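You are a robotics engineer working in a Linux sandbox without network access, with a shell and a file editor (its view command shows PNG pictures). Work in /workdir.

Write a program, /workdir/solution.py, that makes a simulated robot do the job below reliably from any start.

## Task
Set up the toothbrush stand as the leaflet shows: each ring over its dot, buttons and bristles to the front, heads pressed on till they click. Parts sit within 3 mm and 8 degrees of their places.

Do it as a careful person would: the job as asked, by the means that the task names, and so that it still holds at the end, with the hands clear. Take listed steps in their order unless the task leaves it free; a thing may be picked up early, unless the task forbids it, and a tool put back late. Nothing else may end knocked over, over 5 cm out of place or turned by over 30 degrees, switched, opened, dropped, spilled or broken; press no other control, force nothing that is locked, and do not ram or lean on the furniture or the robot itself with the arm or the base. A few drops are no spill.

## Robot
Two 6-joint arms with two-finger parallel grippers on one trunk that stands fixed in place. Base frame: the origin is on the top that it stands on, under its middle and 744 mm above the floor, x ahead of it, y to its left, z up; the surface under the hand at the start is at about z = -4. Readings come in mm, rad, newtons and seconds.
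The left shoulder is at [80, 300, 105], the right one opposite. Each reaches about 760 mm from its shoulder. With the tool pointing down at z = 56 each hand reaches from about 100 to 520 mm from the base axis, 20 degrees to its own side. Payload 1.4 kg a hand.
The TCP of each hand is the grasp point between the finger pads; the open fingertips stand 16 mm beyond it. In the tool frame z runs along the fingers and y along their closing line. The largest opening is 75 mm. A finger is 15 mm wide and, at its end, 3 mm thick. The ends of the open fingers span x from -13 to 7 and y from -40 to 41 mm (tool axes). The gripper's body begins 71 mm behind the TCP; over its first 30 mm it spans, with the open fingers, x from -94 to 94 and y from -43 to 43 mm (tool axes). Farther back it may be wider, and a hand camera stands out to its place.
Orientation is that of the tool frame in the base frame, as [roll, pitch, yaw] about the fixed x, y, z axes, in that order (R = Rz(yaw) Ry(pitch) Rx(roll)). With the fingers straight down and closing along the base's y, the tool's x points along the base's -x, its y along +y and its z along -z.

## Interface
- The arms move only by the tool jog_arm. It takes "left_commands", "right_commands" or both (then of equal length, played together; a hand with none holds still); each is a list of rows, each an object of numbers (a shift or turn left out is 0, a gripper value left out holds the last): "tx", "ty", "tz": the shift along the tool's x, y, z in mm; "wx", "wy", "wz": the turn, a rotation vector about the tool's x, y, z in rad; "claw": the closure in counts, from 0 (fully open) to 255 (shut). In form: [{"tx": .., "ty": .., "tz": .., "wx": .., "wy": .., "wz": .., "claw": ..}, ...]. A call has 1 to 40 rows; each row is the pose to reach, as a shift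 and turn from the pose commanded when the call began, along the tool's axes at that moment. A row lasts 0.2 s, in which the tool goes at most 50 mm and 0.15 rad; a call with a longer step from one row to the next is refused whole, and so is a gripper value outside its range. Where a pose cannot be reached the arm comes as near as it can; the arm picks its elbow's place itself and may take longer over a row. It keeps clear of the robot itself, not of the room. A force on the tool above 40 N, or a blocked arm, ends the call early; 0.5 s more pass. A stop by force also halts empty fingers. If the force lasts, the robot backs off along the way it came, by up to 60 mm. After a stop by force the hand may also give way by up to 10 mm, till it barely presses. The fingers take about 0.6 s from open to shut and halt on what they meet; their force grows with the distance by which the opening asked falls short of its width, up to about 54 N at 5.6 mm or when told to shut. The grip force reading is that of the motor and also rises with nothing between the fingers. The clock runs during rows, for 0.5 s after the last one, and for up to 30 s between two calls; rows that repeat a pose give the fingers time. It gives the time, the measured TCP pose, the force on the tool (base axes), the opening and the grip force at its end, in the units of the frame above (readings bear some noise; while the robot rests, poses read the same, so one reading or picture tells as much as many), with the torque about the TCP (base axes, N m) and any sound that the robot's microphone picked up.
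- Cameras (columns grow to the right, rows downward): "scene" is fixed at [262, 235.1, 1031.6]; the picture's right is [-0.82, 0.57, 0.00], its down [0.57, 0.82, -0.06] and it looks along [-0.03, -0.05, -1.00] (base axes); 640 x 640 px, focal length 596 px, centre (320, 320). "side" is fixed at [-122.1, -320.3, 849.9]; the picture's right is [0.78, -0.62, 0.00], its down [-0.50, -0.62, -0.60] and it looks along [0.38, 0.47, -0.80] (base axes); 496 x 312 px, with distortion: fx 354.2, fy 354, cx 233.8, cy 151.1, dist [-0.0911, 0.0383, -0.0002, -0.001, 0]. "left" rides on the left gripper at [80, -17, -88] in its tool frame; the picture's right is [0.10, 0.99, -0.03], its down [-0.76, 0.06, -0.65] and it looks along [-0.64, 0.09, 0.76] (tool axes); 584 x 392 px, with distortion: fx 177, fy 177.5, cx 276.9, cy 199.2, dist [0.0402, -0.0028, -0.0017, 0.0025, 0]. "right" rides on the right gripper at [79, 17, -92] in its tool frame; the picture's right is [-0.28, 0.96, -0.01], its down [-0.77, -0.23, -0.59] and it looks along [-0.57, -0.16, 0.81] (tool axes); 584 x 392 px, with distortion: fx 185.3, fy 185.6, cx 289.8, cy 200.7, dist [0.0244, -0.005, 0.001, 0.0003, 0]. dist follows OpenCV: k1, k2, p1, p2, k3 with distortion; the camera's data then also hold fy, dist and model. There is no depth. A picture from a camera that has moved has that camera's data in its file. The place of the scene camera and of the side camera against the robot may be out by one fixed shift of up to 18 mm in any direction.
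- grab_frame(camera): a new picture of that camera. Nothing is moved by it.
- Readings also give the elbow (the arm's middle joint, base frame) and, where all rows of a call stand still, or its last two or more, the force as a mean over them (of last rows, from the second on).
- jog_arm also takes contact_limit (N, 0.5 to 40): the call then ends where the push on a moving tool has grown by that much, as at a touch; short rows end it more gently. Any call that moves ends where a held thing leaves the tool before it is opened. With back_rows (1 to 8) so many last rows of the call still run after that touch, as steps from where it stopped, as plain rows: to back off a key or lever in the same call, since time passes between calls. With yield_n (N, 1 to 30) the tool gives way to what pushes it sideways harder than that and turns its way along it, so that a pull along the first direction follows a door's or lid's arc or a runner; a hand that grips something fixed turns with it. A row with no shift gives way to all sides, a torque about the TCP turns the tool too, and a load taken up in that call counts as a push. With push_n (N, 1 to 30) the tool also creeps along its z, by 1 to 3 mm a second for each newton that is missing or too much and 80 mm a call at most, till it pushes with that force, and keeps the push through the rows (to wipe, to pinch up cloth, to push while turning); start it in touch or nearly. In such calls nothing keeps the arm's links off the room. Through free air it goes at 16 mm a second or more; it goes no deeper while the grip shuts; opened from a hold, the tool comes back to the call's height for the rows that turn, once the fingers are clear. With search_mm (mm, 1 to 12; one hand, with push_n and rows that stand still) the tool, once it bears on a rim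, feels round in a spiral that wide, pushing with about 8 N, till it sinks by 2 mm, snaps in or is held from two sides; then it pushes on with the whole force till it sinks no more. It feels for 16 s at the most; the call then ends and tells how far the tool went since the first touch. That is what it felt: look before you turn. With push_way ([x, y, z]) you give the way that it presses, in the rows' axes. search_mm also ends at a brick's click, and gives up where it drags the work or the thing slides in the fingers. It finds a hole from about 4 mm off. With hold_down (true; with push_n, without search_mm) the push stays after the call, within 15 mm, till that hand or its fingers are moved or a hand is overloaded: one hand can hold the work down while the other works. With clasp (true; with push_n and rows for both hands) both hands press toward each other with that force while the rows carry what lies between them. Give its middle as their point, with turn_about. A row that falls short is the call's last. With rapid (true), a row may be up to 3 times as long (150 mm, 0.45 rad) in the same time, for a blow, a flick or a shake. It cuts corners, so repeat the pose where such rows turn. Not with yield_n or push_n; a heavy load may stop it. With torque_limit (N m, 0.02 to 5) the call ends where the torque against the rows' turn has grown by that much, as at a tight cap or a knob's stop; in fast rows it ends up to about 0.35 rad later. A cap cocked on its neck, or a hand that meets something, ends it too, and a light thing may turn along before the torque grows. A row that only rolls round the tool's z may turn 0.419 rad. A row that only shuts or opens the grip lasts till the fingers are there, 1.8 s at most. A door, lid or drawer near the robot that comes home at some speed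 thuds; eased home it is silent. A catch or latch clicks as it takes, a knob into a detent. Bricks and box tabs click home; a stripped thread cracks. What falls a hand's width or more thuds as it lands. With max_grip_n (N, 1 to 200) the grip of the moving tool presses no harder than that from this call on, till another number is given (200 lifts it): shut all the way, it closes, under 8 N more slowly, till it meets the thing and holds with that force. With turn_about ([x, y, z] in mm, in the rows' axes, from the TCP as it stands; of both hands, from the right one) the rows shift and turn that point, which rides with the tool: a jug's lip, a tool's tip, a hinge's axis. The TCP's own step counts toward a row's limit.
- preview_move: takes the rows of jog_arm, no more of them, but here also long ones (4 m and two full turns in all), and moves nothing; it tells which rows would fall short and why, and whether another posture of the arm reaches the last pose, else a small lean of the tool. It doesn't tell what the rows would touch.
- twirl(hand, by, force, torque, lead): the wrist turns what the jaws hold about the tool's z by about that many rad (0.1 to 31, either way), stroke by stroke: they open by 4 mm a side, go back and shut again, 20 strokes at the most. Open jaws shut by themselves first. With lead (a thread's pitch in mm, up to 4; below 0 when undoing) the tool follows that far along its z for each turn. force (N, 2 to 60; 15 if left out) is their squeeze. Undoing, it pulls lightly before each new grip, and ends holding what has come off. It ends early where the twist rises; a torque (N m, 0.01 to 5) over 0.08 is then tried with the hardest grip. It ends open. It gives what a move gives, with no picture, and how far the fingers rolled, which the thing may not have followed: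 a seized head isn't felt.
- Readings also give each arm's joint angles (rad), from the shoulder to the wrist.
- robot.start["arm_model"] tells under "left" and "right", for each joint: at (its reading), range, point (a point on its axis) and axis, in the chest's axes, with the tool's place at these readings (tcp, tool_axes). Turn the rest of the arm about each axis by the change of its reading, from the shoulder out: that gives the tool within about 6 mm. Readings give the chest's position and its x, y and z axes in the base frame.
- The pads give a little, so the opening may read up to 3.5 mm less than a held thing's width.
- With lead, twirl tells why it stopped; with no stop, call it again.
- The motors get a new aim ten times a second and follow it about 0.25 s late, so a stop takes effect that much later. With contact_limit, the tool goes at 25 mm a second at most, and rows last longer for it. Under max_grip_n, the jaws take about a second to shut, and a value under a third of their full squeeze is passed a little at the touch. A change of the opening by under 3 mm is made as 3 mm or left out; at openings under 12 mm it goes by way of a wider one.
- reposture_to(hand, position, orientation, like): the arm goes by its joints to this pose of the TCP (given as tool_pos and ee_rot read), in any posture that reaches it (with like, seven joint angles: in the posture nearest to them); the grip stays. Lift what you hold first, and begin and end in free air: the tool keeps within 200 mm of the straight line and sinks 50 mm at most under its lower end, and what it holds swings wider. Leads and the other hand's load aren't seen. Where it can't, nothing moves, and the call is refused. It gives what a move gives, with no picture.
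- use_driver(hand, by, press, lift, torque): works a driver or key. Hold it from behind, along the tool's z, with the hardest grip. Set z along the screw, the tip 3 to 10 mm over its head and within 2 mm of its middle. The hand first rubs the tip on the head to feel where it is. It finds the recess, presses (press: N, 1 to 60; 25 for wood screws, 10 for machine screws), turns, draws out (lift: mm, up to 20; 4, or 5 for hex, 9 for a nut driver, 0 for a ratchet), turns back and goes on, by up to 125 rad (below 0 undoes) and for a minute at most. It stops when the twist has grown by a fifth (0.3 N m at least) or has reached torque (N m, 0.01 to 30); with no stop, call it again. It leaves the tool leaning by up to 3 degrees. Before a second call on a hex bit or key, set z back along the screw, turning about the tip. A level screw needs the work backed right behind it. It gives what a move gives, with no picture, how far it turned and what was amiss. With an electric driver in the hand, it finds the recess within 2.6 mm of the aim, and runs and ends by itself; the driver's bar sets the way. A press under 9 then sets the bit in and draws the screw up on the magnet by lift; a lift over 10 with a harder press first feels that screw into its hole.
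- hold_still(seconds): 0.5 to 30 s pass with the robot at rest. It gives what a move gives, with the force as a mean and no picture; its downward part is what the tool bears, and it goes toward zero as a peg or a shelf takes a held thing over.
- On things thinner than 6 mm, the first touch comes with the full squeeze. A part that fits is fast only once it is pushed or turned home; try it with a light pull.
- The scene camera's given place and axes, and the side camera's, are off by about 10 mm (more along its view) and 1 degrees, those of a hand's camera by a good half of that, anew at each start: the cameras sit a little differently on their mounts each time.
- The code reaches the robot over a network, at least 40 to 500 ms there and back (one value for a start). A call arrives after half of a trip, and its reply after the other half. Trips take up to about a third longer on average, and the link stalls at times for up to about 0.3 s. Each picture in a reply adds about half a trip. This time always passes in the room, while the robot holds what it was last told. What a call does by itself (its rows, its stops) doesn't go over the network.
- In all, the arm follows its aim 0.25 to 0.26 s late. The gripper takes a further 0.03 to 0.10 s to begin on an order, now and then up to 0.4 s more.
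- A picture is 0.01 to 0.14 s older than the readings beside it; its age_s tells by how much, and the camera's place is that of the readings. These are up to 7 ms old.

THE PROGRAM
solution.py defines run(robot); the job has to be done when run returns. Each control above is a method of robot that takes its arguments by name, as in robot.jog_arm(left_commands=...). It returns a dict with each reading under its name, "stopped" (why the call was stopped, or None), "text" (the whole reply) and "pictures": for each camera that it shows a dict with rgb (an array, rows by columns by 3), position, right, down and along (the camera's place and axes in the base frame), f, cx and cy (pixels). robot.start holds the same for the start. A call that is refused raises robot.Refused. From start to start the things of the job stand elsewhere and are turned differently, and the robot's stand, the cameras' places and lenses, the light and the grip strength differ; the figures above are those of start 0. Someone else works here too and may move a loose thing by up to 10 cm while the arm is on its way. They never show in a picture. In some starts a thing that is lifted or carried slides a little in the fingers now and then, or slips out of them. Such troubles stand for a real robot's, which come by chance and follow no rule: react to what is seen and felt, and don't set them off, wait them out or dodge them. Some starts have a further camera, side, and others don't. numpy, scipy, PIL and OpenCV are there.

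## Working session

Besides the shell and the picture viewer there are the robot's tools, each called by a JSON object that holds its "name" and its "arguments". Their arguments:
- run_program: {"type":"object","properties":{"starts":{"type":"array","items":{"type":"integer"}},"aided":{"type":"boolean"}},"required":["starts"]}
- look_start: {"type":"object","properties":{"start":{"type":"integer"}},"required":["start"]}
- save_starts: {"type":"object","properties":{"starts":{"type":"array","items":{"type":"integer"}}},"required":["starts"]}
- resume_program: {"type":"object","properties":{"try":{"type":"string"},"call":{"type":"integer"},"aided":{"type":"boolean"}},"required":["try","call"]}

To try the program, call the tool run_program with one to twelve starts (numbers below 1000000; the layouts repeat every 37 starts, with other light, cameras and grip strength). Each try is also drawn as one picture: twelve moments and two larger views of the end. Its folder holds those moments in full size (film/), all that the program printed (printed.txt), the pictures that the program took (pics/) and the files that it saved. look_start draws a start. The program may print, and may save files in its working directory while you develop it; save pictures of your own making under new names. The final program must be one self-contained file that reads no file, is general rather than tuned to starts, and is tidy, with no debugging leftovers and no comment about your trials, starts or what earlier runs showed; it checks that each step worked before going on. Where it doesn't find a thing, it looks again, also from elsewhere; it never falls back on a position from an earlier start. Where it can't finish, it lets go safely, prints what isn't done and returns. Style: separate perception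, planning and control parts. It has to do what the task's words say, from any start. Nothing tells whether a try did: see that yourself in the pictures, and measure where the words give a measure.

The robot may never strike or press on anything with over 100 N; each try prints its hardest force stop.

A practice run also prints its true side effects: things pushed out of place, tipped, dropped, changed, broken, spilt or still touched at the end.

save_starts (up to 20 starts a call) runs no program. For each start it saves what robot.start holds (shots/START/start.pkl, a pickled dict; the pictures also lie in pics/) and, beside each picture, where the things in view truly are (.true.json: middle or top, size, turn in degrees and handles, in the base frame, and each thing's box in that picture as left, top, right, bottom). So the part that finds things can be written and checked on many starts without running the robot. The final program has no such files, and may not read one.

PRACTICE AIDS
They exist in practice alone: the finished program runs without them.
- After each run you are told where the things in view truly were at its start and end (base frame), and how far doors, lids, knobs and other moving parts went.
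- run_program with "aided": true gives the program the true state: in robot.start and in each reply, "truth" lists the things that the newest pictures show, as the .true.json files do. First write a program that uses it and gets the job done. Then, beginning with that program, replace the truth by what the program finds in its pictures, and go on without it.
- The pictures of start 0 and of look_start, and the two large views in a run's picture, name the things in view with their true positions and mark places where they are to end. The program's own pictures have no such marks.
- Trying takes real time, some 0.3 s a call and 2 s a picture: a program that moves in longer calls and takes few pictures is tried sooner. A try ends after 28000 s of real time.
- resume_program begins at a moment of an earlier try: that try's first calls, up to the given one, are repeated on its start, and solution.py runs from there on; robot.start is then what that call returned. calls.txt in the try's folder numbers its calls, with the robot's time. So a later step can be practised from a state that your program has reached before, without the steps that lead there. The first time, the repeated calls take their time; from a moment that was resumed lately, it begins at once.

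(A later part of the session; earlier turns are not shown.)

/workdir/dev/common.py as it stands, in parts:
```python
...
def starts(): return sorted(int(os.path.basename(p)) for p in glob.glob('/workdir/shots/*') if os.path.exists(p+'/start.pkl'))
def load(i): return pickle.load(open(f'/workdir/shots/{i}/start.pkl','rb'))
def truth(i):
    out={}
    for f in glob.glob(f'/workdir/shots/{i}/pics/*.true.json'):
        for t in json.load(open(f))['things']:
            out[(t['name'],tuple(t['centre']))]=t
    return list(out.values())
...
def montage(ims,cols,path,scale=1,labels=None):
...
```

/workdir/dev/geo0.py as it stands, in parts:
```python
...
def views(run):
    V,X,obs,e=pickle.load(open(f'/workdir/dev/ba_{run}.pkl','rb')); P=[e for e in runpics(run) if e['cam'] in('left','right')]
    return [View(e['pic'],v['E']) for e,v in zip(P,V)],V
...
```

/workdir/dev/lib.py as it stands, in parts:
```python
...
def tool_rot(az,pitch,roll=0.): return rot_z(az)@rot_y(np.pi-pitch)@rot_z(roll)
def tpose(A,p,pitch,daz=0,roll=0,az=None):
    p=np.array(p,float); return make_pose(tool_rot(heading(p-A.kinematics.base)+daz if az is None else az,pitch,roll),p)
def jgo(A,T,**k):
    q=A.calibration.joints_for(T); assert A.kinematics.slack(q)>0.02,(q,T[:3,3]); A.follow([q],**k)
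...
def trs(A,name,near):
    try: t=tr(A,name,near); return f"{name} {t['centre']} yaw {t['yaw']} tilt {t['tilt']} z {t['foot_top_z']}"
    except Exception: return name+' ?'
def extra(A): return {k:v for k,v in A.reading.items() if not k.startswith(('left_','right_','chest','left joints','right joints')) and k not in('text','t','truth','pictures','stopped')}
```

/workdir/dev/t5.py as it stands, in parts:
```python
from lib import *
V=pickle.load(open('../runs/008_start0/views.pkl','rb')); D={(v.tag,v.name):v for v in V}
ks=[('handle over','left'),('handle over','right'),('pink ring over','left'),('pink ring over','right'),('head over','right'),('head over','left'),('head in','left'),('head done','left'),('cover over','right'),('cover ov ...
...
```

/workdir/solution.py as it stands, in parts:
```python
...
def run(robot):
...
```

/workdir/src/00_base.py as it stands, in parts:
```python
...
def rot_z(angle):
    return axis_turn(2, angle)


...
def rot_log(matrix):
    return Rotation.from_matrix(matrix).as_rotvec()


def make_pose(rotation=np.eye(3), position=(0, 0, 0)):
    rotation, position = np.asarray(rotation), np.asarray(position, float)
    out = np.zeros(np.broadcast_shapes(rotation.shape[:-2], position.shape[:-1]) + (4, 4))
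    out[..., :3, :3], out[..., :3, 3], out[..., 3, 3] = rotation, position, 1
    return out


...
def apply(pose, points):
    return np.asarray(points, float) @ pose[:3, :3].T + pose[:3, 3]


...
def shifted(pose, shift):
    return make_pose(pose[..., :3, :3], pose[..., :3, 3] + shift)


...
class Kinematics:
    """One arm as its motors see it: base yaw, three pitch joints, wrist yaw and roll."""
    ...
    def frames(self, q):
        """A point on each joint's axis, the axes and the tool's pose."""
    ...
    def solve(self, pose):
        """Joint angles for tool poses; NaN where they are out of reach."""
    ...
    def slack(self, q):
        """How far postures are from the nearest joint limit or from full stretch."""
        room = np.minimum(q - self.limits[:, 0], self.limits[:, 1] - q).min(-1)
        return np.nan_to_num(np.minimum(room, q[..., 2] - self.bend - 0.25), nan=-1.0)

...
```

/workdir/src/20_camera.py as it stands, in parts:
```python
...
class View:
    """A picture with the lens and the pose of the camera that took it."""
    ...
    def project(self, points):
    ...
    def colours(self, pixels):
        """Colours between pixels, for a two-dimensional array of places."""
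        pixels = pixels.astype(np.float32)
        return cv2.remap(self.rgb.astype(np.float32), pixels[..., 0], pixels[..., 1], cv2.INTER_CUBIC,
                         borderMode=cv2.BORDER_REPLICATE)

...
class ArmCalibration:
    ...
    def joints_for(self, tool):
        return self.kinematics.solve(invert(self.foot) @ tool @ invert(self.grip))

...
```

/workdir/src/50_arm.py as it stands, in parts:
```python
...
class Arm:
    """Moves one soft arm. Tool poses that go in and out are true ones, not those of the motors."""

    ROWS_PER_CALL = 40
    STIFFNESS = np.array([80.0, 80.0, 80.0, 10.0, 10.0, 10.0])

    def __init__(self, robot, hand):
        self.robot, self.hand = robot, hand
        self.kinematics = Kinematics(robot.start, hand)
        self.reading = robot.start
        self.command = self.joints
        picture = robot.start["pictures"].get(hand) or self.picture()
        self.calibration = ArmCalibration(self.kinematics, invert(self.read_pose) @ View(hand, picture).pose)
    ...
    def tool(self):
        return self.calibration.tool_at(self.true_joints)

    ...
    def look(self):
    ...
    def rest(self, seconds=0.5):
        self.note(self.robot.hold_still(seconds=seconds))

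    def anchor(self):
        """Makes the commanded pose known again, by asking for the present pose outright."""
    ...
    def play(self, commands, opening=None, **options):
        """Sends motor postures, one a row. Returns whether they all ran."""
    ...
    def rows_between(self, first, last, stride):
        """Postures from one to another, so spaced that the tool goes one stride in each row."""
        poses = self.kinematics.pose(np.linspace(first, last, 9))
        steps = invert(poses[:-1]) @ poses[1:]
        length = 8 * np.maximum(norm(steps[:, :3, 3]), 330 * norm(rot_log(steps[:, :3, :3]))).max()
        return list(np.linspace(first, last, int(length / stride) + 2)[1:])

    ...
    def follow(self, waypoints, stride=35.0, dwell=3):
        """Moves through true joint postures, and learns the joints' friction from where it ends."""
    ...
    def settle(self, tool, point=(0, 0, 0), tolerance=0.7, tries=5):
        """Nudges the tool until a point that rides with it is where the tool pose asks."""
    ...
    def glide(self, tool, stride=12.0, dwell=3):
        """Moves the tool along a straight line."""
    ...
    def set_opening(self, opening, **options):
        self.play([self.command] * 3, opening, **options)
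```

View /workdir/start0/pics/000_scene.png

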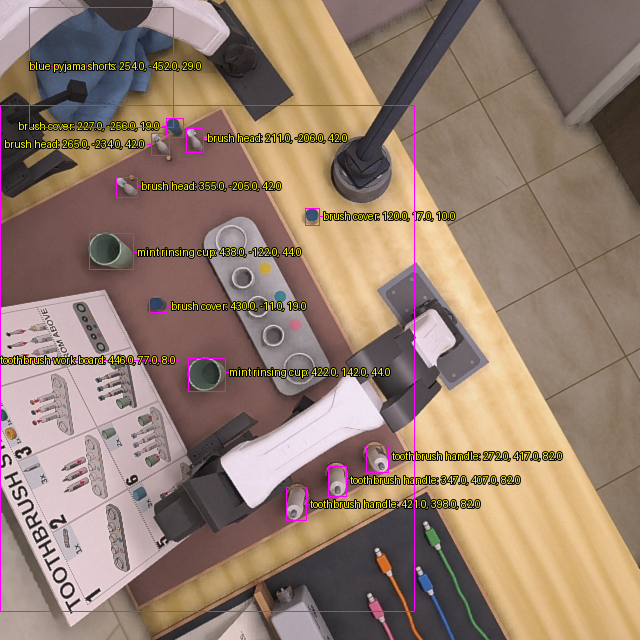

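```bash
cd /workdir && cat >> dev/lib.py <<'E'
class Wrap:
    def __init__(s,robot,start): s._r=robot; s.start=start
    def __getattr__(s,k): return getattr(s._r,k)
def resumearms(robot,run):
    vals=pickle.load(open(f'/workdir/dev/cal_{run}.pkl','rb'))[1]; W=Wrap(robot,load(int(run.split('start')[1]))); AA=[Arm(W,h) for h in HANDS]
    for A in AA: A.calibration.values=vals[A.hand]; A.rest(); A.anchor()
    return AA
E
cat > dev/t6.py <<'E'
from lib import *
s=load(0); k=Kinematics(s,'right'); print(k.lengths,k.tip,k.bend,k.limits,k.base)
for z in (175,190,215,240,270):
  for r in (150,200,250,300,350,400,450,500,550):
    ps=np.arange(-0.2,1.6,0.05); T=make_pose(tool_rot(0*ps,ps),[k.base[0]+r,k.base[1],z]); q=k.solve(T); ok=k.slack(q)>0.03
    if ok.any():
        i=np.argmax(ok); P,ax,_=k.frames(q[i]); print(z,r,'pitch %.2f..%.2f'%(ps[ok].min(),ps[ok].max()),'levers',(np.cross(ax,T[i,:3,3]-P)@UP).round(), q[i])
E
cd dev && python t6.py
```

```text
(np.float64(20.000999975001243), np.float64(264.05041185349444), np.float64(252.2863650695376), np.float64(73.95200328648352)) [ 44.03  -0.02 166.38] 0.24003148045714795 [[-2.58  3.02]
 [-1.54  2.06]
 [ 0.03  3.05]
 [-1.54  1.54]
 [-1.54  1.54]
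 [-2.06  2.06]] [  60.1 -300.   104.9]
175 150 pitch 0.10..1.20 levers [   0. -130. -223.   20.    0.   -0.] [ 0.   -0.36  1.91  1.5   0.    0.  ]
175 200 pitch 0.05..1.40 levers [   0. -180. -215.   32.    0.   -0.] [ 0.   -0.13  1.74  1.48  0.    0.  ]
175 250 pitch 0.05..1.55 levers [   0. -230. -216.   32.    0.   -0.] [0.   0.05 1.56 1.47 0.   0.  ]
175 300 pitch 0.10..1.55 levers [   0. -280. -226.   20.    0.   -0.] [0.   0.2  1.39 1.45 0.   0.  ]
175 350 pitch 0.15..1.55 levers [   0. -330. -235.    8.    0.   -0.] [0.   0.37 1.17 1.45 0.   0.  ]
175 400 pitch 0.20..1.55 levers [   0. -380. -240.   -5.    0.   -0.] [0.   0.56 0.89 1.5  0.   0.  ]
175 450 pitch 0.35..1.55 levers [   0. -430. -273.  -41.    0.   -0.] [0.   0.64 0.78 1.38 0.   0.  ]
175 500 pitch 0.50..1.55 levers [   0. -480. -307.  -77.    0.   -0.] [0.   0.71 0.68 1.25 0.   0.  ]
175 550 pitch 0.65..1.55 levers [   0. -530. -340. -110.    0.   -0.] [0.   0.8  0.58 1.11 0.   0.  ]
190 150 pitch 0.20..1.25 levers [   0. -130. -240.   -5.    0.   -0.] [ 0.   -0.43  1.88  1.49  0.    0.  ]
190 200 pitch 0.10..1.45 levers [   0. -180. -223.   20.    0.   -0.] [ 0.   -0.16  1.7   1.5   0.    0.  ]
190 250 pitch 0.10..1.55 levers [   0. -230. -224.   20.    0.   -0.] [0.   0.02 1.53 1.49 0.   0.  ]
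190 300 pitch 0.15..1.55 levers [   0. -280. -235.    8.    0.   -0.] [0.   0.17 1.36 1.46 0.   0.  ]
190 350 pitch 0.20..1.55 levers [   0. -330. -244.   -5.    0.   -0.] [0.   0.33 1.16 1.45 0.   0.  ]
190 400 pitch 0.25..1.55 levers [   0. -380. -248.  -17.    0.   -0.] [0.   0.52 0.88 1.49 0.   0.  ]
190 450 pitch 0.35..1.55 levers [   0. -430. -262.  -41.    0.   -0.] [0.   0.69 0.61 1.49 0.   0.  ]
190 500 pitch 0.55..1.55 levers [   0. -480. -318.  -88.    0.   -0.] [0.   0.66 0.72 1.21 0.   0.  ]
190 550 pitch 0.70..1.55 levers [   0. -530. -352. -121.    0.   -0.] [0.   0.74 0.65 1.05 0.   0.  ]
215 150 pitch 0.35..1.30 levers [   0. -130. -262.  -41.    0.   -0.] [ 0.   -0.52  1.83  1.49  0.    0.  ]
215 200 pitch 0.25..1.50 levers [   0. -180. -249.  -17.    0.   -0.] [ 0.   -0.26  1.67  1.48  0.    0.  ]
215 250 pitch 0.20..1.55 levers [   0. -230. -240.   -5.    0.   -0.] [ 0.   -0.04  1.48  1.5   0.    0.  ]
215 300 pitch 0.25..1.55 levers [   0. -280. -252.  -17.    0.   -0.] [0.   0.11 1.33 1.45 0.   0.  ]
215 350 pitch 0.25..1.55 levers [   0. -330. -247.  -17.    0.   -0.] [0.   0.32 1.07 1.5  0.   0.  ]
215 400 pitch 0.35..1.55 levers [   0. -380. -267.  -41.    0.   -0.] [0.   0.44 0.91 1.44 0.   0.  ]
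215 450 pitch 0.45..1.55 levers [   0. -430. -283.  -65.    0.   -0.] [0.   0.59 0.7  1.4  0.   0.  ]
215 500 pitch 0.60..1.55 levers [   0. -480. -319.  -99.    0.   -0.] [0.   0.66 0.64 1.24 0.   0.  ]
215 550 pitch 0.75..1.55 levers [   0. -530. -354. -132.    0.   -0.] [0.   0.73 0.59 1.07 0.   0.  ]
240 150 pitch 0.45..1.30 levers [   0. -130. -270.  -65.    0.   -0.] [ 0.   -0.56  1.75  1.5   0.    0.  ]
240 200 pitch 0.35..1.55 levers [   0. -180. -260.  -41.    0.   -0.] [ 0.   -0.31  1.6   1.5   0.    0.  ]
240 250 pitch 0.30..1.55 levers [   0. -230. -254.  -29.    0.   -0.] [ 0.   -0.09  1.43  1.5   0.    0.  ]
240 300 pitch 0.30..1.55 levers [   0. -280. -254.  -29.    0.   -0.] [0.   0.1  1.24 1.5  0.   0.  ]
240 350 pitch 0.35..1.55 levers [   0. -330. -263.  -41.    0.   -0.] [0.   0.26 1.05 1.48 0.   0.  ]
240 400 pitch 0.40..1.55 levers [   0. -380. -266.  -53.    0.   -0.] [0.   0.45 0.8  1.5  0.   0.  ]
240 450 pitch 0.50..1.55 levers [   0. -430. -279.  -77.    0.   -0.] [0.   0.61 0.56 1.47 0.   0.  ]
240 500 pitch 0.65..1.55 levers [   0. -480. -316. -110.    0.   -0.] [0.   0.67 0.52 1.3  0.   0.  ]
240 550 pitch 0.85..1.55 levers [   0. -530. -378. -151.    0.   -0.] [0.   0.61 0.74 0.94 0.   0.  ]
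270 150 pitch 0.60..1.30 levers [   0. -130. -283.  -99.    0.   -0.] [ 0.   -0.62  1.67  1.49  0.    0.  ]
270 200 pitch 0.50..1.55 levers [   0. -180. -278.  -77.    0.   -0.] [ 0.   -0.38  1.54  1.48  0.    0.  ]
270 250 pitch 0.45..1.55 levers [   0. -230. -275.  -65.    0.   -0.] [ 0.   -0.17  1.39  1.47  0.    0.  ]
270 300 pitch 0.45..1.55 levers [   0. -280. -277.  -65.    0.   -0.] [0.   0.01 1.23 1.45 0.   0.  ]
270 350 pitch 0.45..1.55 levers [   0. -330. -273.  -65.    0.   -0.] [0.   0.22 0.99 1.48 0.   0.  ]
270 400 pitch 0.50..1.55 levers [   0. -380. -276.  -77.    0.   -0.] [0.   0.4  0.75 1.49 0.   0.  ]
270 450 pitch 0.60..1.55 levers [   0. -430. -291.  -99.    0.   -0.] [0.   0.55 0.55 1.44 0.   0.  ]
270 500 pitch 0.75..1.55 levers [   0. -480. -333. -132.    0.   -0.] [0.   0.59 0.58 1.22 0.   0.  ]
270 550 pitch 0.90..1.55 levers [   0. -530. -373. -161.    0.   -0.] [0.   0.64 0.6  1.   0.   0.  ]
```

```bash
cd /workdir && sed -i 's/STIFFNESS = np.array(\[80.0, 80.0, 80.0/STIFFNESS = np.array([100.0, 100.0, 100.0/' src/50_arm.py && cat > solution.py <<'E'
import sys; sys.path.insert(0,'/workdir/dev')
import lib; from lib import *
lib.debug=lambda *a:None
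def press(A,T,name,forces):
    "T: tool pose whose place across and attitude are to be kept"
    trim=np.zeros(6); f0=A.force
    for F in forces:
        want=shifted(T,[0,0,A.tool[2,3]-T[2,3]]); q=A.calibration.joints_for(want)
        P,ax,_=A.kinematics.frames(q); lever=np.cross(ax,want[:3,3]-P)@UP
        err=q-A.true_joints; trim+=0.6*err
        cmd=q+A.joints-A.true_joints-1e-3*F*lever/A.STIFFNESS+trim
        rows=A.rows_between(A.command,cmd,12); A.play(rows+[cmd]*2)
        print(F,A.tool[:3,3]-T[:3,3],np.degrees(rot_log(A.tool[:3,:3]@T[:3,:3].T)),'F',A.force-f0,trs(A,name,A.tool[:3,3]),extra(A),A.reading['stopped'],((A.command-A.joints)*1e3).round())
def run(robot):
    L,R=resumearms(robot,'005_start0'); V=[]
    S=make_pose(rot_z(np.radians(-97.3)),[277.6,99.2,5]); sock=apply(S,[0,14,0])
    T=tpose(R,[*sock[:2],181+30],0.7,az=np.radians(72.7)); R.settle(T); print(trs(R,'head',T[:3,3]))
    R.glide(shifted(T,[0,0,-15]),stride=4)
    press(R,T,'head',[2,4,7,10,13,16,19,22,25,28,31,31,20,10,3,0])
    R.set_opening(36); print(trs(R,'head',T[:3,3]),trs(R,'handle',T[:3,3])); print(R.reading['text'])
    R.glide(shifted(T,[0,0,45])); print(trs(R,'head',T[:3,3]))
E
```

```text
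(no output)
```

{"name": "resume_program", "arguments": {"try": "008_start0", "call": 111, "aided": true}}

```text
start 0: the program ran to its end; ended at 205 s after 28 calls; force stops 0; side effects: none; picture: runs/009_start0/film.png
truly, at the start (base frame, mm): toothbrush handle middle [272.0, 417.0, 82.0], turned -67.0 degrees; pink ring middle [331.0, 289.0, 10.0], turned 130.0 degrees; brush cover middle [227.0, -256.0, 19.0], turned -1.0 degrees; toothbrush handle middle [347.0, 407.0, 82.0], turned 136.0 degrees; teal ring middle [409.0, 319.0, 10.0], turned 122.0 degrees; brush cover middle [120.0, 17.0, 10.0], turned 54.0 degrees; toothbrush handle middle [421.0, 398.0, 82.0], turned -140.0 degrees; yellow ring middle [255.0, 346.0, 10.0], turned 53.0 degrees; brush cover middle [430.0, -11.0, 19.0], turned -177.0 degrees; mint rinsing cup middle [422.0, 142.0, 44.0], turned -120.0 degrees; mint rinsing cup middle [438.0, -122.0, 44.0], turned -122.0 degrees; brush head middle [211.0, -206.0, 42.0], turned -93.0 degrees; brush head middle [265.0, -234.0, 42.0], turned -170.0 degrees; brush head middle [355.0, -205.0, 42.0], turned -164.0 degrees; blue pyjama shorts middle [254.0, -452.0, 29.0], its own corners (two of the hem, then the upper outer ends) [[238.0, -498.0, -3.0], [356.0, -507.0, -3.0], [383.0, -401.0, 1.0], [238.0, -356.0, -1.0]], the middle of its top edge [333.0, -440.0, -3.0], 19% lying open; toothbrush work board middle [446.0, 77.0, 8.0], turned -97.0 degrees
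truly, at the end (base frame, mm): toothbrush handle middle [288.0, 97.0, 100.0], turned -96.0 degrees; pink ring middle [289.0, 98.0, 152.0], turned 113.0 degrees; brush cover middle [227.0, -256.0, 19.0], turned -1.0 degrees; toothbrush handle middle [347.0, 407.0, 82.0], turned 136.0 degrees; teal ring middle [409.0, 319.0, 10.0], turned 122.0 degrees; brush cover middle [120.0, 17.0, 10.0], turned 54.0 degrees; toothbrush handle middle [421.0, 398.0, 82.0], turned -140.0 degrees; yellow ring middle [256.0, 346.0, 10.0], turned 53.0 degrees; brush cover middle [430.0, -11.0, 19.0], turned -177.0 degrees; mint rinsing cup middle [422.0, 142.0, 44.0], turned -120.0 degrees; mint rinsing cup middle [438.0, -122.0, 44.0], turned -122.0 degrees; brush head middle [173.0, -165.0, 12.0], turned -84.0 degrees; brush head middle [287.0, 97.0, 194.0], turned -96.0 degrees; brush head middle [355.0, -205.0, 42.0], turned -164.0 degrees; toothbrush stand middle [277.0, 99.0, 25.0], turned -97.0 degrees; toothbrush work board middle [446.0, 77.0, 8.0], turned -97.0 degrees
2 -0.13] F [-1.04 -1.75 16.63] head [288.0, 98.0, 194.0] yaw -97.0 tilt 1 z [157.0, 231.0] {} None [-10.  99.  84. 218.   6.  12.]
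25 [ -2.02  -3.57 -33.61] [-0.6   0.18 -0.25] F [-1.23 -2.01 19.09] head [288.0, 97.0, 194.0] yaw -97.0 tilt 1 z [157.0, 231.0] {} None [-10. 118.  94. 245.   7.  10.]
28 [ -1.52  -3.51 -36.79] [-0.9   0.55 -0.09] F [-1.07 -2.09 20.76] head [289.0, 97.0, 194.0] yaw -97.0 tilt 1 z [157.0, 231.0] {} None [ -8. 127. 115. 261.  14.  12.]
31 [ -1.52  -3.63 -37.8 ] [-0.55  0.35 -0.05] F [-1.84 -2.34 23.69] head [289.0, 97.0, 194.0] yaw -97.0 tilt 1 z [156.0, 231.0] {} None [ -7. 145. 130. 284.  18.  13.]
31 [ -1.23  -3.33 -37.92] [-0.52  0.25 -0.18] F [-1.73 -3.36 24.45] head [289.0, 98.0, 194.0] yaw -97.0 tilt 1 z [156.0, 231.0] {} None [ -6. 147. 133. 273.  16.  11.]
20 [  1.7    1.15 -31.32] [ 1.47 -0.42 -0.19] F [-2.42 -4.35 17.59] head [292.0, 101.0, 194.0] yaw -97.0 tilt 1 z [157.0, 231.0] {} None [ -3. 110.  90. 164.   8.   6.]
10 [  4.17   5.13 -26.17] [ 1.86 -0.46 -0.23] F [-2.35 -4.75  7.46] head [293.0, 103.0, 194.0] yaw -97.0 tilt 2 z [157.0, 231.0] {} None [-0. 63. 40. 83.  1.  2.]
3 [  5.55   5.18 -24.39] [ 1.59 -0.19 -0.62] F [-1.68 -3.68 -0.05] head [293.0, 104.0, 194.0] yaw -97.0 tilt 2 z [157.0, 232.0] {} None [ 4. 28. -0. 32. -4. -7.]
0 [  3.17   5.34 -23.65] [ 1.04 -0.23  0.05] F [-1.46 -3.28 -3.99] head [291.0, 104.0, 194.0] yaw -96.0 tilt 3 z [157.0, 232.0] {} None [  6.   9. -11.   9.  -7.  -6.]
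head [287.0, 97.0, 194.0] yaw -96.0 tilt 1 z [157.0, 231.0] handle [289.0, 97.0, 100.0] yaw -96.0 tilt 0 z [23.0, 177.0]
t: 202.2
left_tool_pos: [194.4, 193.8, 252.0]
left_ee_rot: [-3.135, 0.613, 2.259]
left_wrist_force: [0.2, -0.3, 0.2]
left_mean force: [-0.24, 0.14, -0.27]
left_ft_torque: [-0.01, 0.01, -0.02]
left_gripper_width: 33.7
left_gripper_force: 0.1
left_joint angles: [0.548, -0.595, 0.0, 1.763, 1.393, 1.374, -0.279]
left_elbow: [-48.9, 367.0, 323.9]
right_tool_pos: [290.7, 103.9, 196.4]
right_ee_rot: [-3.124, 0.745, -1.847]
right_wrist_force: [-1.4, -2.3, -2.5]
right_mean force: [-1.18, -1.78, -1.36]
right_ft_torque: [0.01, -0.02, 0.01]
right_gripper_width: 36.0
right_gripper_force: 0.1
right_joint angles: [1.009, 0.265, 0.0, 1.372, 0.777, 1.395, -0.213]
right_elbow: [107.0, -225.0, 359.8]
right joints allow a turn about the tool's z of: [2.269, -1.745]
chest position: [0.1, 0.0, 104.9]
chest axes: [[1.0, 0.0, 0.0], [0.0, 1.0, 0.0], [0.0, 0.0, 1.0]]
head [287.0, 97.0, 194.0] yaw -96.0 tilt 1 z [157.0, 231.0]
```

```bash
cd /workdir && head -20 runs/009_start0/printed.txt
```

```text
head [287.0, 98.0, 217.0] yaw -96.0 tilt 2 z [180.0, 254.0]
2 [  1.8    1.41 -15.2 ] [ 0.13 -0.21 -0.09] F [-1.34 -1.49 -0.2 ] head [288.0, 100.0, 203.0] yaw -96.0 tilt 1 z [166.0, 240.0] {} None [-1.  1.  9. 39. -1.  1.]
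4 [  1.01   0.09 -15.96] [-0.21 -0.06 -0.05] F [-1.2  -1.32  1.79] head [287.0, 99.0, 202.0] yaw -96.0 tilt 2 z [165.0, 239.0] {} None [ 0.  7. 22. 56.  0.  2.]
7 [ -0.7   -1.41 -18.17] [-0.71  0.2   0.09] F [ 0.17 -0.33  4.19] head [286.0, 98.0, 200.0] yaw -96.0 tilt 2 z [163.0, 238.0] {} None [-0. 18. 37. 79.  3.  5.]
10 [ -1.69  -2.47 -19.33] [-0.72  0.18  0.16] F [-0.16 -0.04  6.61] head [286.0, 97.0, 200.0] yaw -96.0 tilt 2 z [163.0, 237.0] {} None [ -1.  32.  54. 100.   6.   8.]
13 [ -1.54  -2.52 -21.04] [-0.41 -0.    0.16] F [-0.06 -0.74  8.67] head [286.0, 97.0, 199.0] yaw -96.0 tilt 1 z [162.0, 236.0] {} None [ -1.  52.  55. 137.  10.  11.]
16 [ -1.57  -2.25 -23.26] [-0.43 -0.27  0.13] F [-0.22 -1.26 11.62] head [287.0, 98.0, 198.0] yaw -96.0 tilt 1 z [161.0, 235.0] {} None [ -3.  70.  59. 173.   8.  14.]
19 [ -2.69  -3.39 -27.8 ] [-0.96  0.15 -0.07] F [-0.54 -1.4  11.73] head [287.0, 97.0, 194.0] yaw -96.0 tilt 1 z [157.0, 231.0] {'heard': 'snap'} None [ -7.  85.  66. 198.   7.  13.]
22 [ -2.41  -3.13 -31.11] [-0.85  0.12 -0.13] F [-1.04 -1.75 16.63] head [288.0, 98.0, 194.0] yaw -97.0 tilt 1 z [157.0, 231.0] {} None [-10.  99.  84. 218.   6.  12.]
25 [ -2.02  -3.57 -33.61] [-0.6   0.18 -0.25] F [-1.23 -2.01 19.09] head [288.0, 97.0, 194.0] yaw -97.0 tilt 1 z [157.0, 231.0] {} None [-10. 118.  94. 245.   7.  10.]
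28 [ -1.52  -3.51 -36.79] [-0.9   0.55 -0.09] F [-1.07 -2.09 20.76] head [289.0, 97.0, 194.0] yaw -97.0 tilt 1 z [157.0, 231.0] {} None [ -8. 127. 115. 261.  14.  12.]
31 [ -1.52  -3.63 -37.8 ] [-0.55  0.35 -0.05] F [-1.84 -2.34 23.69] head [289.0, 97.0, 194.0] yaw -97.0 tilt 1 z [156.0, 231.0] {} None [ -7. 145. 130. 284.  18.  13.]
31 [ -1.23  -3.33 -37.92] [-0.52  0.25 -0.18] F [-1.73 -3.36 24.45] head [289.0, 98.0, 194.0] yaw -97.0 tilt 1 z [156.0, 231.0] {} None [ -6. 147. 133. 273.  16.  11.]
20 [  1.7    1.15 -31.32] [ 1.47 -0.42 -0.19] F [-2.42 -4.35 17.59] head [292.0, 101.0, 194.0] yaw -97.0 tilt 1 z [157.0, 231.0] {} None [ -3. 110.  90. 164.   8.   6.]
10 [  4.17   5.13 -26.17] [ 1.86 -0.46 -0.23] F [-2.35 -4.75  7.46] head [293.0, 103.0, 194.0] yaw -97.0 tilt 2 z [157.0, 231.0] {} None [-0. 63. 40. 83.  1.  2.]
3 [  5.55   5.18 -24.39] [ 1.59 -0.19 -0.62] F [-1.68 -3.68 -0.05] head [293.0, 104.0, 194.0] yaw -97.0 tilt 2 z [157.0, 232.0] {} None [ 4. 28. -0. 32. -4. -7.]
0 [  3.17   5.34 -23.65] [ 1.04 -0.23  0.05] F [-1.46 -3.28 -3.99] head [291.0, 104.0, 194.0] yaw -96.0 tilt 3 z [157.0, 232.0] {} None [  6.   9. -11.   9.  -7.  -6.]
head [287.0, 97.0, 194.0] yaw -96.0 tilt 1 z [157.0, 231.0] handle [289.0, 97.0, 100.0] yaw -96.0 tilt 0 z [23.0, 177.0]
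t: 202.2
left_tool_pos: [194.4, 193.8, 252.0]
```

```bash
cd /workdir
cat > solution.py <<'E'
import sys; sys.path.insert(0,'/workdir/dev')
import lib; from lib import *
lib.debug=lambda *a:None
def run(robot):
    L,R=resumearms(robot,'005_start0'); V=[]
    S=make_pose(rot_z(np.radians(-97.3)),[277.6,99.2,5]); sock=apply(S,[0,12,0])
    def snap(tag,both=True):
        for A,B in((L,R),(R,L)):
            v=A.look(); v.tag=tag; v.other=(B.tool,B.opening,B.true_joints); v.truth=A.reading['truth']; V.append(v)
        pickle.dump(V,open('views.pkl','wb'))
    def pick(A,name,T,op,up=70,grip=200):
        A.set_opening(op); jgo(A,shifted(T,[0,0,up])); A.glide(T); A.settle(T,tolerance=1); print(trs(A,name,T[:3,3]))
        A.set_opening(0,max_grip_n=grip); A.rest(); print('grip',A.opening,A.reading[A.hand+'_gripper_force'],A.force,trs(A,name,T[:3,3]))
        A.glide(shifted(T,[0,0,up])); print('lifted',A.tool[:3,3],A.opening,A.force,trs(A,name,A.tool[:3,3]),extra(A))
    def put(A,name,T,depth,op,fmax=3,step=3):
        jgo(A,shifted(T,[0,0,15])); A.glide(T); A.settle(T); snap(name+' over'); print('over',A.tool[:3,3]-T[:3,3],trs(A,name,A.tool[:3,3])); f0=A.force
        for dz in np.arange(step,depth,step):
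            A.follow([A.calibration.joints_for(shifted(T,[0,0,-dz]))],dwell=2); print('  ',dz,A.tool[:3,3]-T[:3,3],A.force-f0,trs(A,name,A.tool[:3,3]),extra(A))
            if (A.force-f0)[2]>fmax or extra(A): break
        snap(name+' in'); A.follow([A.true_joints]); A.set_opening(op); print('open',trs(A,name,A.tool[:3,3]),extra(A)); p=A.tool[:3,3]; A.glide(shifted(T,[0,0,15])); print('done',trs(A,name,p)); snap(name+' done')
    jgo(R,tpose(R,[330,-80,260],0.6)); T=tpose(R,[430,-11,5+24],0.7,az=0.9); pick(R,'cover',T,42,up=100,grip=10)
    jgo(R,tpose(R,[330,-80,290],0.7)); put(R,'cover',tpose(R,[*sock[:2],240+24],0.7,az=1.0),50,38)
    print(trs(R,'head',[*sock[:2],200])); R.rest(5);  print(trs(R,'cover',[*sock[:2],200]))
E
```

```text
(no output)
```

{"name": "resume_program", "arguments": {"try": "009_start0", "call": 139, "aided": true}}

```text
start 0: the program ran to its end; ended at 276 s after 46 calls; force stops 0; side effects: none; picture: runs/010_start0/film.png
truly, at the start (base frame, mm): toothbrush handle middle [272.0, 417.0, 82.0], turned -67.0 degrees; pink ring middle [331.0, 289.0, 10.0], turned 130.0 degrees; brush cover middle [227.0, -256.0, 19.0], turned -1.0 degrees; toothbrush handle middle [347.0, 407.0, 82.0], turned 136.0 degrees; teal ring middle [409.0, 319.0, 10.0], turned 122.0 degrees; brush cover middle [120.0, 17.0, 10.0], turned 54.0 degrees; toothbrush handle middle [421.0, 398.0, 82.0], turned -140.0 degrees; yellow ring middle [255.0, 346.0, 10.0], turned 53.0 degrees; brush cover middle [430.0, -11.0, 19.0], turned -177.0 degrees; mint rinsing cup middle [422.0, 142.0, 44.0], turned -120.0 degrees; mint rinsing cup middle [438.0, -122.0, 44.0], turned -122.0 degrees; brush head middle [211.0, -206.0, 42.0],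 turned -93.0 degrees; brush head middle [265.0, -234.0, 42.0], turned -170.0 degrees; brush head middle [355.0, -205.0, 42.0], turned -164.0 degrees; blue pyjama shorts middle [254.0, -452.0, 29.0], its own corners (two of the hem, then the upper outer ends) [[238.0, -498.0, -3.0], [356.0, -507.0, -3.0], [383.0, -401.0, 1.0], [238.0, -356.0, -1.0]], the middle of its top edge [333.0, -440.0, -3.0], 19% lying open; toothbrush work board middle [446.0, 77.0, 8.0], turned -97.0 degrees
truly, at the end (base frame, mm): toothbrush handle middle [289.0, 97.0, 100.0], turned -96.0 degrees; pink ring middle [289.0, 98.0, 152.0], turned 113.0 degrees; brush cover middle [227.0, -256.0, 19.0], turned -1.0 degrees; toothbrush handle middle [347.0, 407.0, 82.0], turned 136.0 degrees; teal ring middle [409.0, 319.0, 10.0], turned 122.0 degrees; brush cover middle [120.0, 17.0, 10.0], turned 54.0 degrees; toothbrush handle middle [421.0, 398.0, 82.0], turned -140.0 degrees; yellow ring middle [256.0, 346.0, 10.0], turned 53.0 degrees; brush cover middle [286.0, 98.0, 220.0], turned -171.0 degrees; mint rinsing cup middle [422.0, 142.0, 44.0], turned -120.0 degrees; mint rinsing cup middle [438.0, -122.0, 44.0], turned -122.0 degrees; brush head middle [173.0, -165.0, 12.0], turned -84.0 degrees; brush head middle [287.0, 98.0, 194.0], turned -96.0 degrees; brush head middle [355.0, -205.0, 42.0], turned -164.0 degrees; toothbrush stand middle [277.0, 99.0, 25.0], turned -97.0 degrees; toothbrush work board middle [446.0, 77.0, 8.0], turned -97.0 degrees
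cover [430.0, -11.0, 19.0] yaw -177.0 tilt 0 z [5.0, 33.0]
grip 22.8 9.9 [-0.98 -0.42 -0.03] cover [429.0, -10.0, 19.0] yaw -177.0 tilt 1 z [5.0, 34.0]
lifted [430.49 -11.54 122.67] 22.8 [ 0.45 -0.16 -1.05] cover [429.0, -10.0, 113.0] yaw -177.0 tilt 1 z [98.0, 127.0] {}
over [-1.07 -1.37 -1.95] cover [284.0, 97.0, 249.0] yaw -171.0 tilt 2 z [235.0, 264.0]
   3 [ 0.05  0.38 -3.13] [0.68 1.21 1.61] cover [285.0, 99.0, 249.0] yaw -171.0 tilt 1 z [234.0, 263.0] {}
   6 [-0.06  0.34 -5.42] [0.1  1.24 1.35] cover [285.0, 99.0, 246.0] yaw -171.0 tilt 1 z [232.0, 260.0] {}
   9 [-0.17  0.69 -8.53] [0.33 1.13 1.19] cover [286.0, 100.0, 243.0] yaw -171.0 tilt 1 z [229.0, 257.0] {}
   12 [  0.13   0.62 -11.64] [0.46 1.46 1.37] cover [285.0, 99.0, 240.0] yaw -171.0 tilt 1 z [226.0, 255.0] {}
   15 [ -1.14   0.82 -13.82] [0.25 1.31 1.36] cover [284.0, 100.0, 238.0] yaw -171.0 tilt 1 z [223.0, 252.0] {}
   18 [ -0.92   0.84 -18.39] [0.49 1.33 1.27] cover [285.0, 100.0, 233.0] yaw -171.0 tilt 1 z [219.0, 248.0] {}
   21 [ -0.62   1.04 -19.55] [0.35 0.99 1.21] cover [285.0, 100.0, 232.0] yaw -171.0 tilt 1 z [218.0, 246.0] {}
   24 [ -0.64   0.47 -23.34] [0.4  1.06 0.91] cover [285.0, 100.0, 228.0] yaw -171.0 tilt 1 z [214.0, 243.0] {}
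   27 [ -0.47   0.63 -25.85] [0.41 1.46 1.38] cover [285.0, 100.0, 226.0] yaw -171.0 tilt 1 z [211.0, 240.0] {}
   30 [ -0.66   0.34 -29.33] [0.48 1.28 0.99] cover [285.0, 99.0, 222.0] yaw -171.0 tilt 1 z [208.0, 237.0] {}
   33 [ -0.57   0.62 -30.83] [0.07 0.85 1.2 ] cover [285.0, 100.0, 220.0] yaw -171.0 tilt 1 z [206.0, 235.0] {}
   36 [  0.33   1.8  -31.69] [0.34 1.25 1.55] cover [286.0, 101.0, 220.0] yaw -171.0 tilt 1 z [206.0, 234.0] {}
   39 [  0.45   1.89 -31.82] [0.14 0.96 2.24] cover [286.0, 102.0, 220.0] yaw -171.0 tilt 2 z [206.0, 234.0] {}
   42 [  1.93   5.5  -32.02] [-0.2   0.7   2.64] cover [288.0, 105.0, 220.0] yaw -171.0 tilt 2 z [206.0, 235.0] {}
   45 [ -0.43   1.27 -32.24] [-0.28  0.98  3.53] cover [286.0, 101.0, 220.0] yaw -171.0 tilt 2 z [206.0, 235.0] {}
open cover [286.0, 98.0, 220.0] yaw -171.0 tilt 0 z [206.0, 234.0] {}
done cover [286.0, 98.0, 220.0] yaw -171.0 tilt 0 z [206.0, 234.0]
head [287.0, 98.0, 194.0] yaw -96.0 tilt 0 z [157.0, 231.0]
cover [286.0, 98.0, 220.0] yaw -171.0 tilt 0 z [206.0, 234.0]
```

```bash
cd /workdir/dev && cat > t7.py <<'E'
from lib import *
import __main__
V=pickle.load(open('/workdir/runs/010_start0/views.pkl','rb'))
montage([v.rgb[::-1,::-1] for v in V],2,'a.png',labels=[v.name+v.tag for v in V],scale=1.3)
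E
python t7.py
```

```text
(no output)
```

View /workdir/pics/a.png

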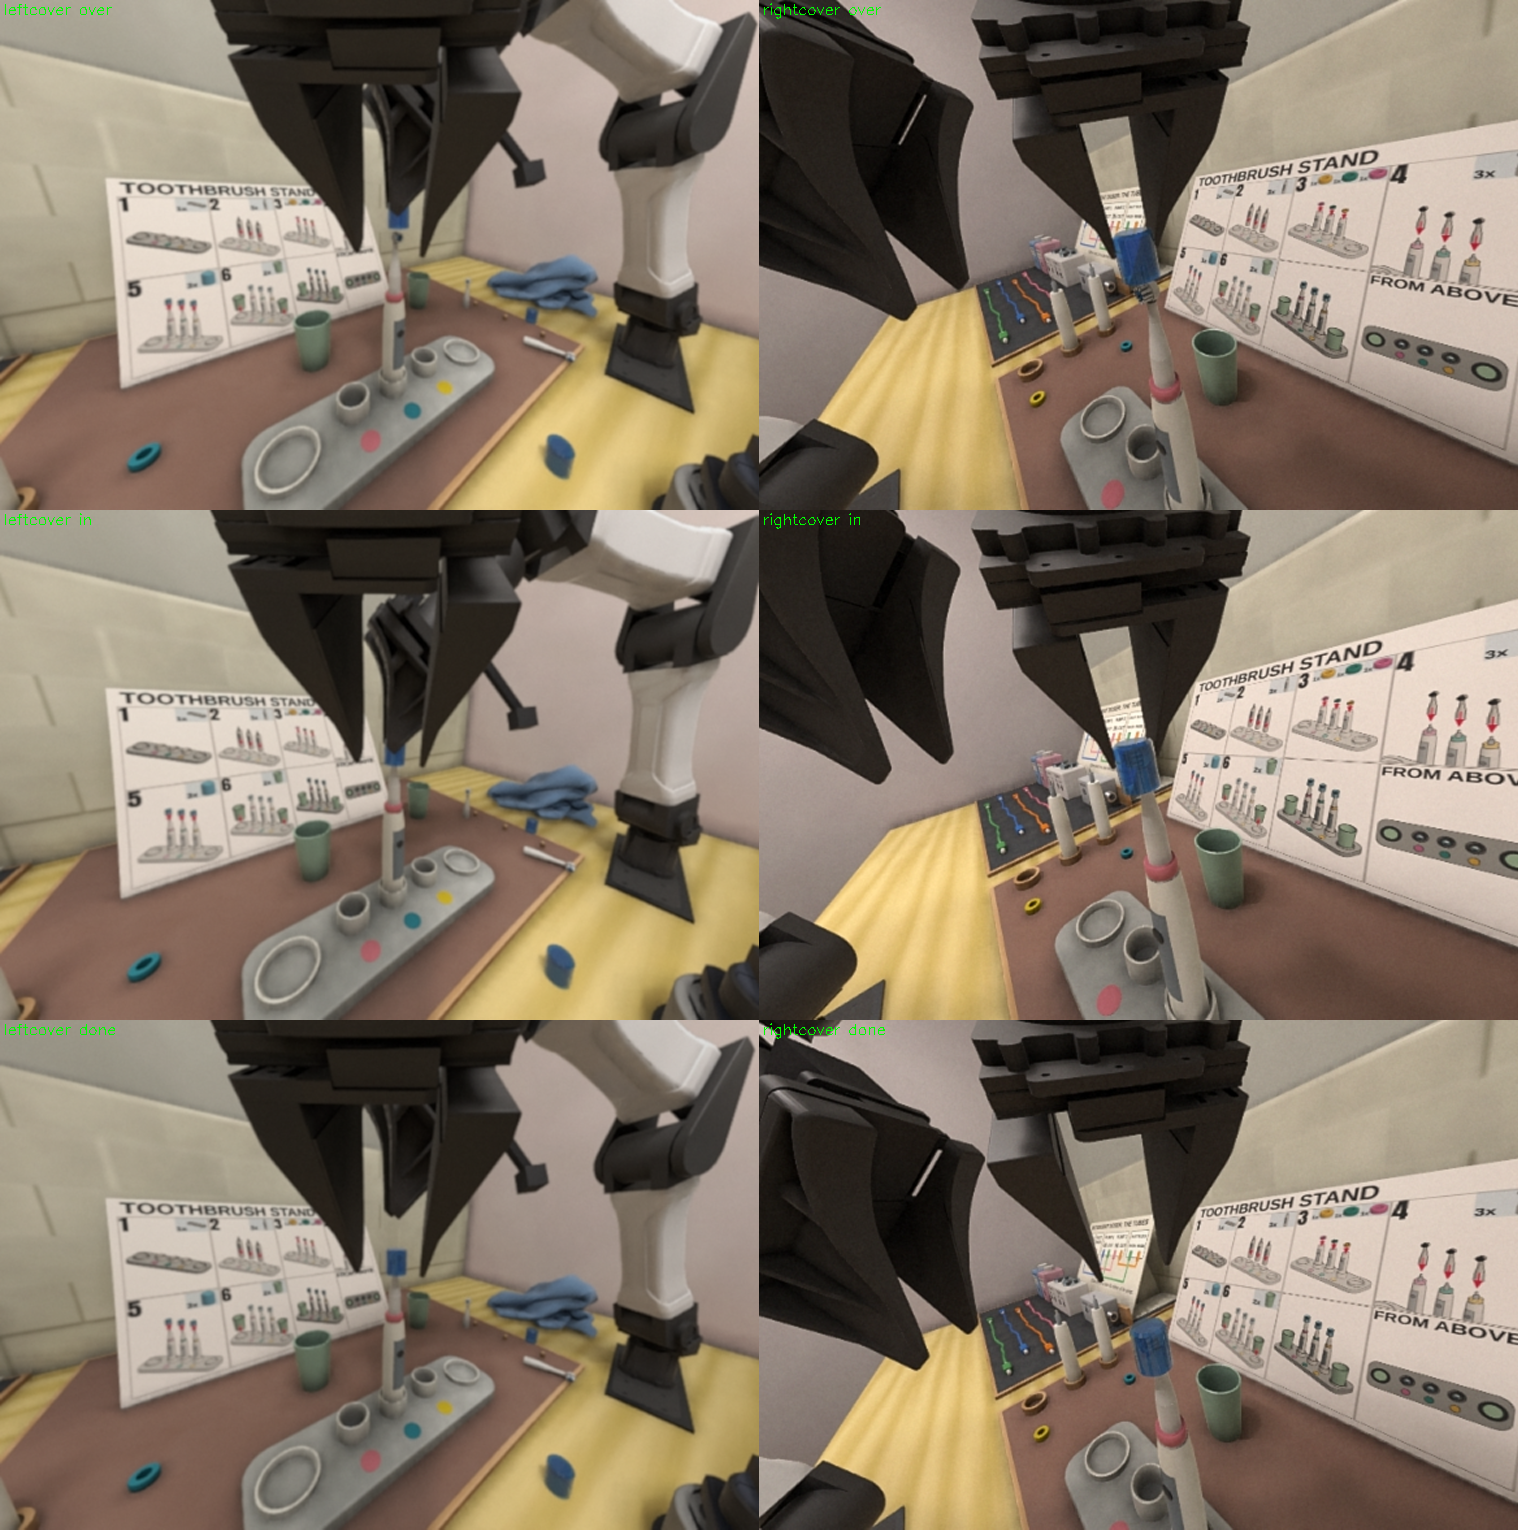

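```bash
cd /workdir/dev && cat > t8.py <<'E'
from lib import *
ims=[]
S=starts()[:30]
for i in S:
    s=load(i); v=View('scene',s['pictures']['scene']); b=[t for t in truth(i) if 'board' in t['name']][0]; c=b['centre']
    y,x=np.meshgrid(np.arange(560,-560,-2.8),np.arange(650,-100,-2.8))
    ims.append(np.clip(v.colours(v.project(np.stack([x,y+c[1],0*x+10],-1))),0,255).astype(np.uint8))
montage(ims,5,'a.png',labels=S)
E
python t8.py
```

```text
Traceback (most recent call last):
  File "/workdir/dev/t8.py", line 5, in <module>
    s=load(i); v=View('scene',s['pictures']['scene']); b=[t for t in truth(i) if 'board' in t['name']][0]; c=b['centre']
                                                         ~~~~~~~~~~~~~~~~~~~~~~~~~~~~~~~~~~~~~~~~~~~~~^^^
IndexError: list index out of range
```

View /workdir/pics/a.png

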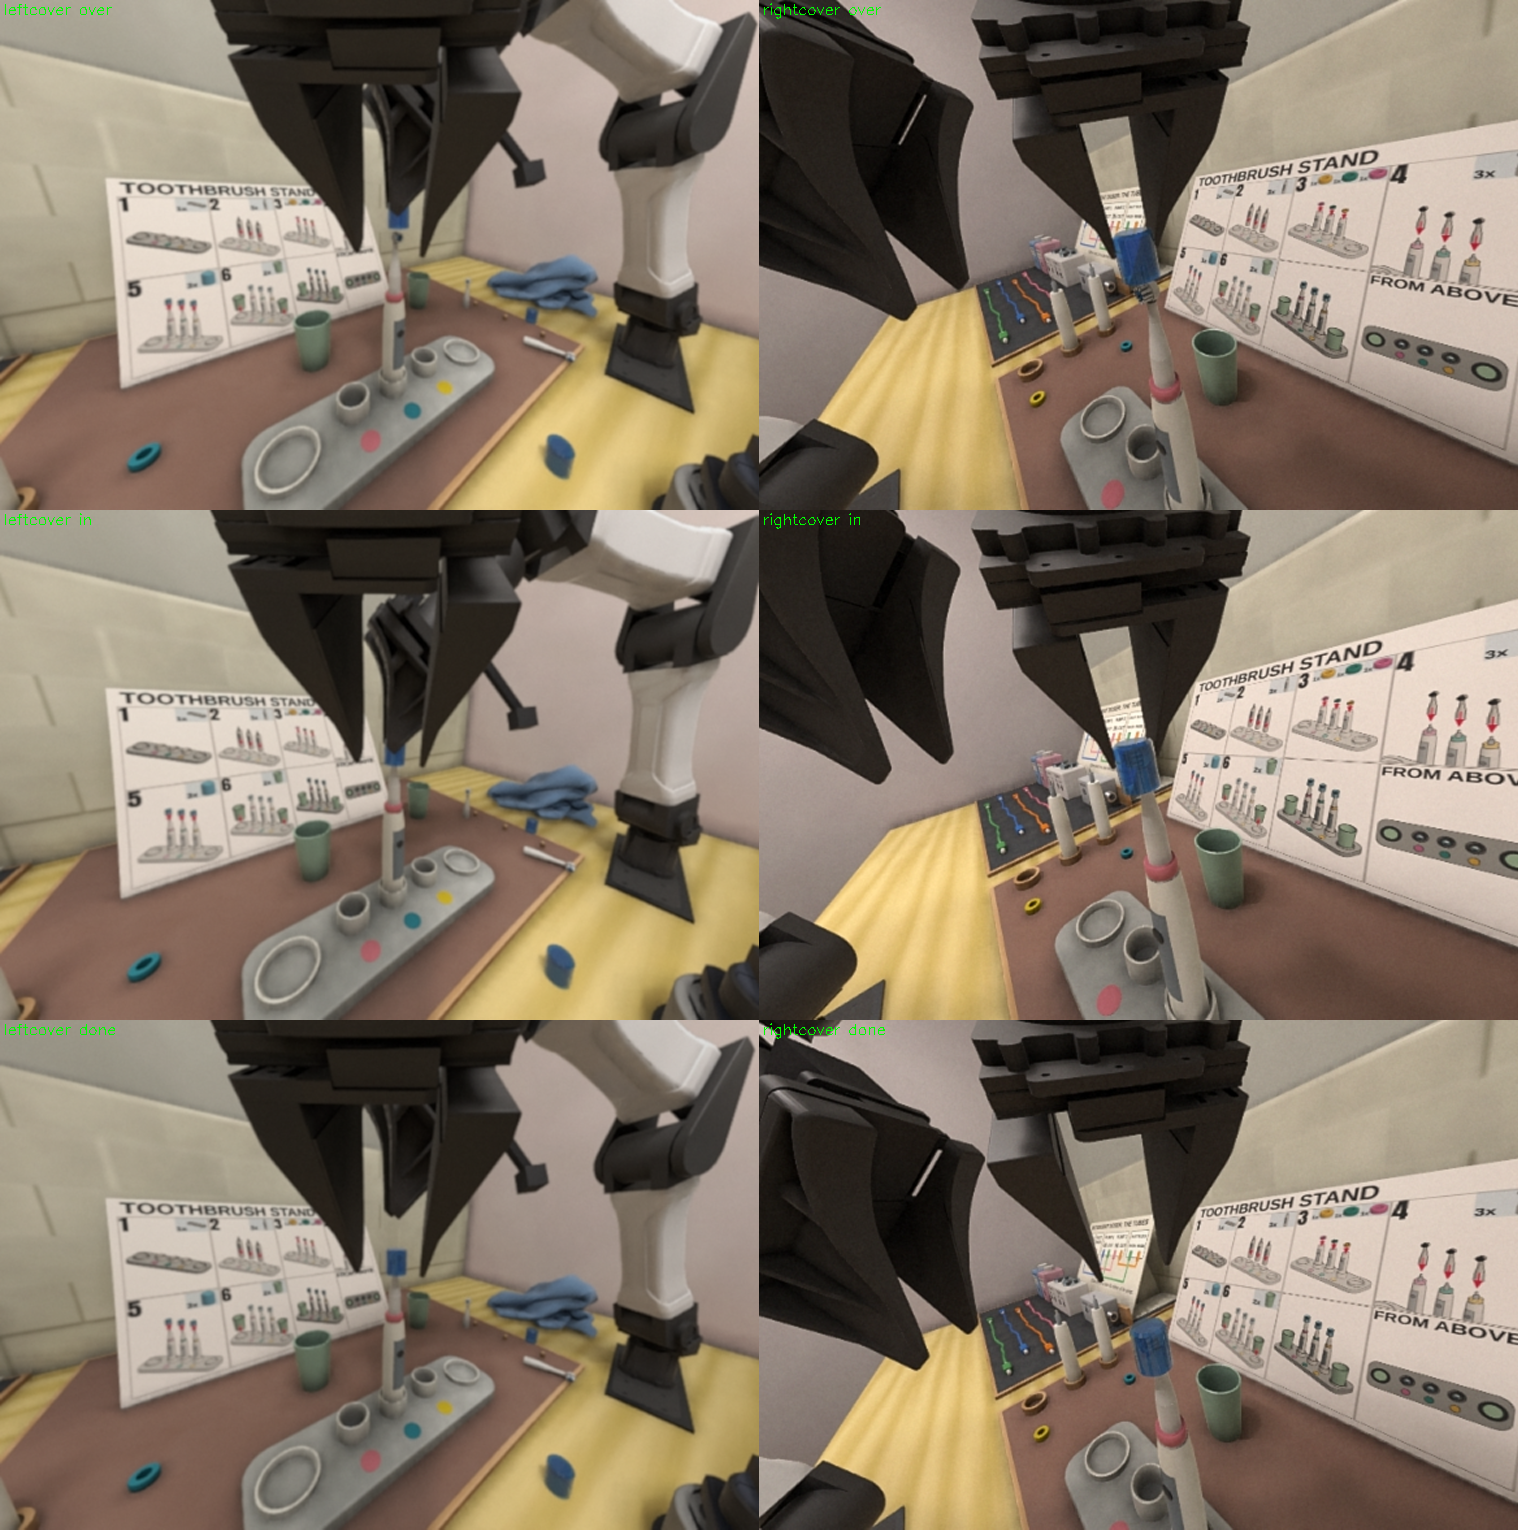

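```bash
cd /workdir/dev && cat > t8.py <<'E'
from lib import *
ims=[]
S=starts()[:30]
for i in S:
    s=load(i); v=View('scene',s['pictures']['scene']); c=np.mean([t['centre'] for t in truth(i) if t['name'].endswith(('handle','head','cup'))],0)
    y,x=np.meshgrid(np.arange(560,-560,-2.8),np.arange(650,-100,-2.8))
    ims.append(np.clip(v.colours(v.project(np.stack([x,y+c[1],0*x+10],-1))),0,255).astype(np.uint8))
montage(ims,5,'b.png',labels=S)
E
python t8.py
```

```text
(no output)
```

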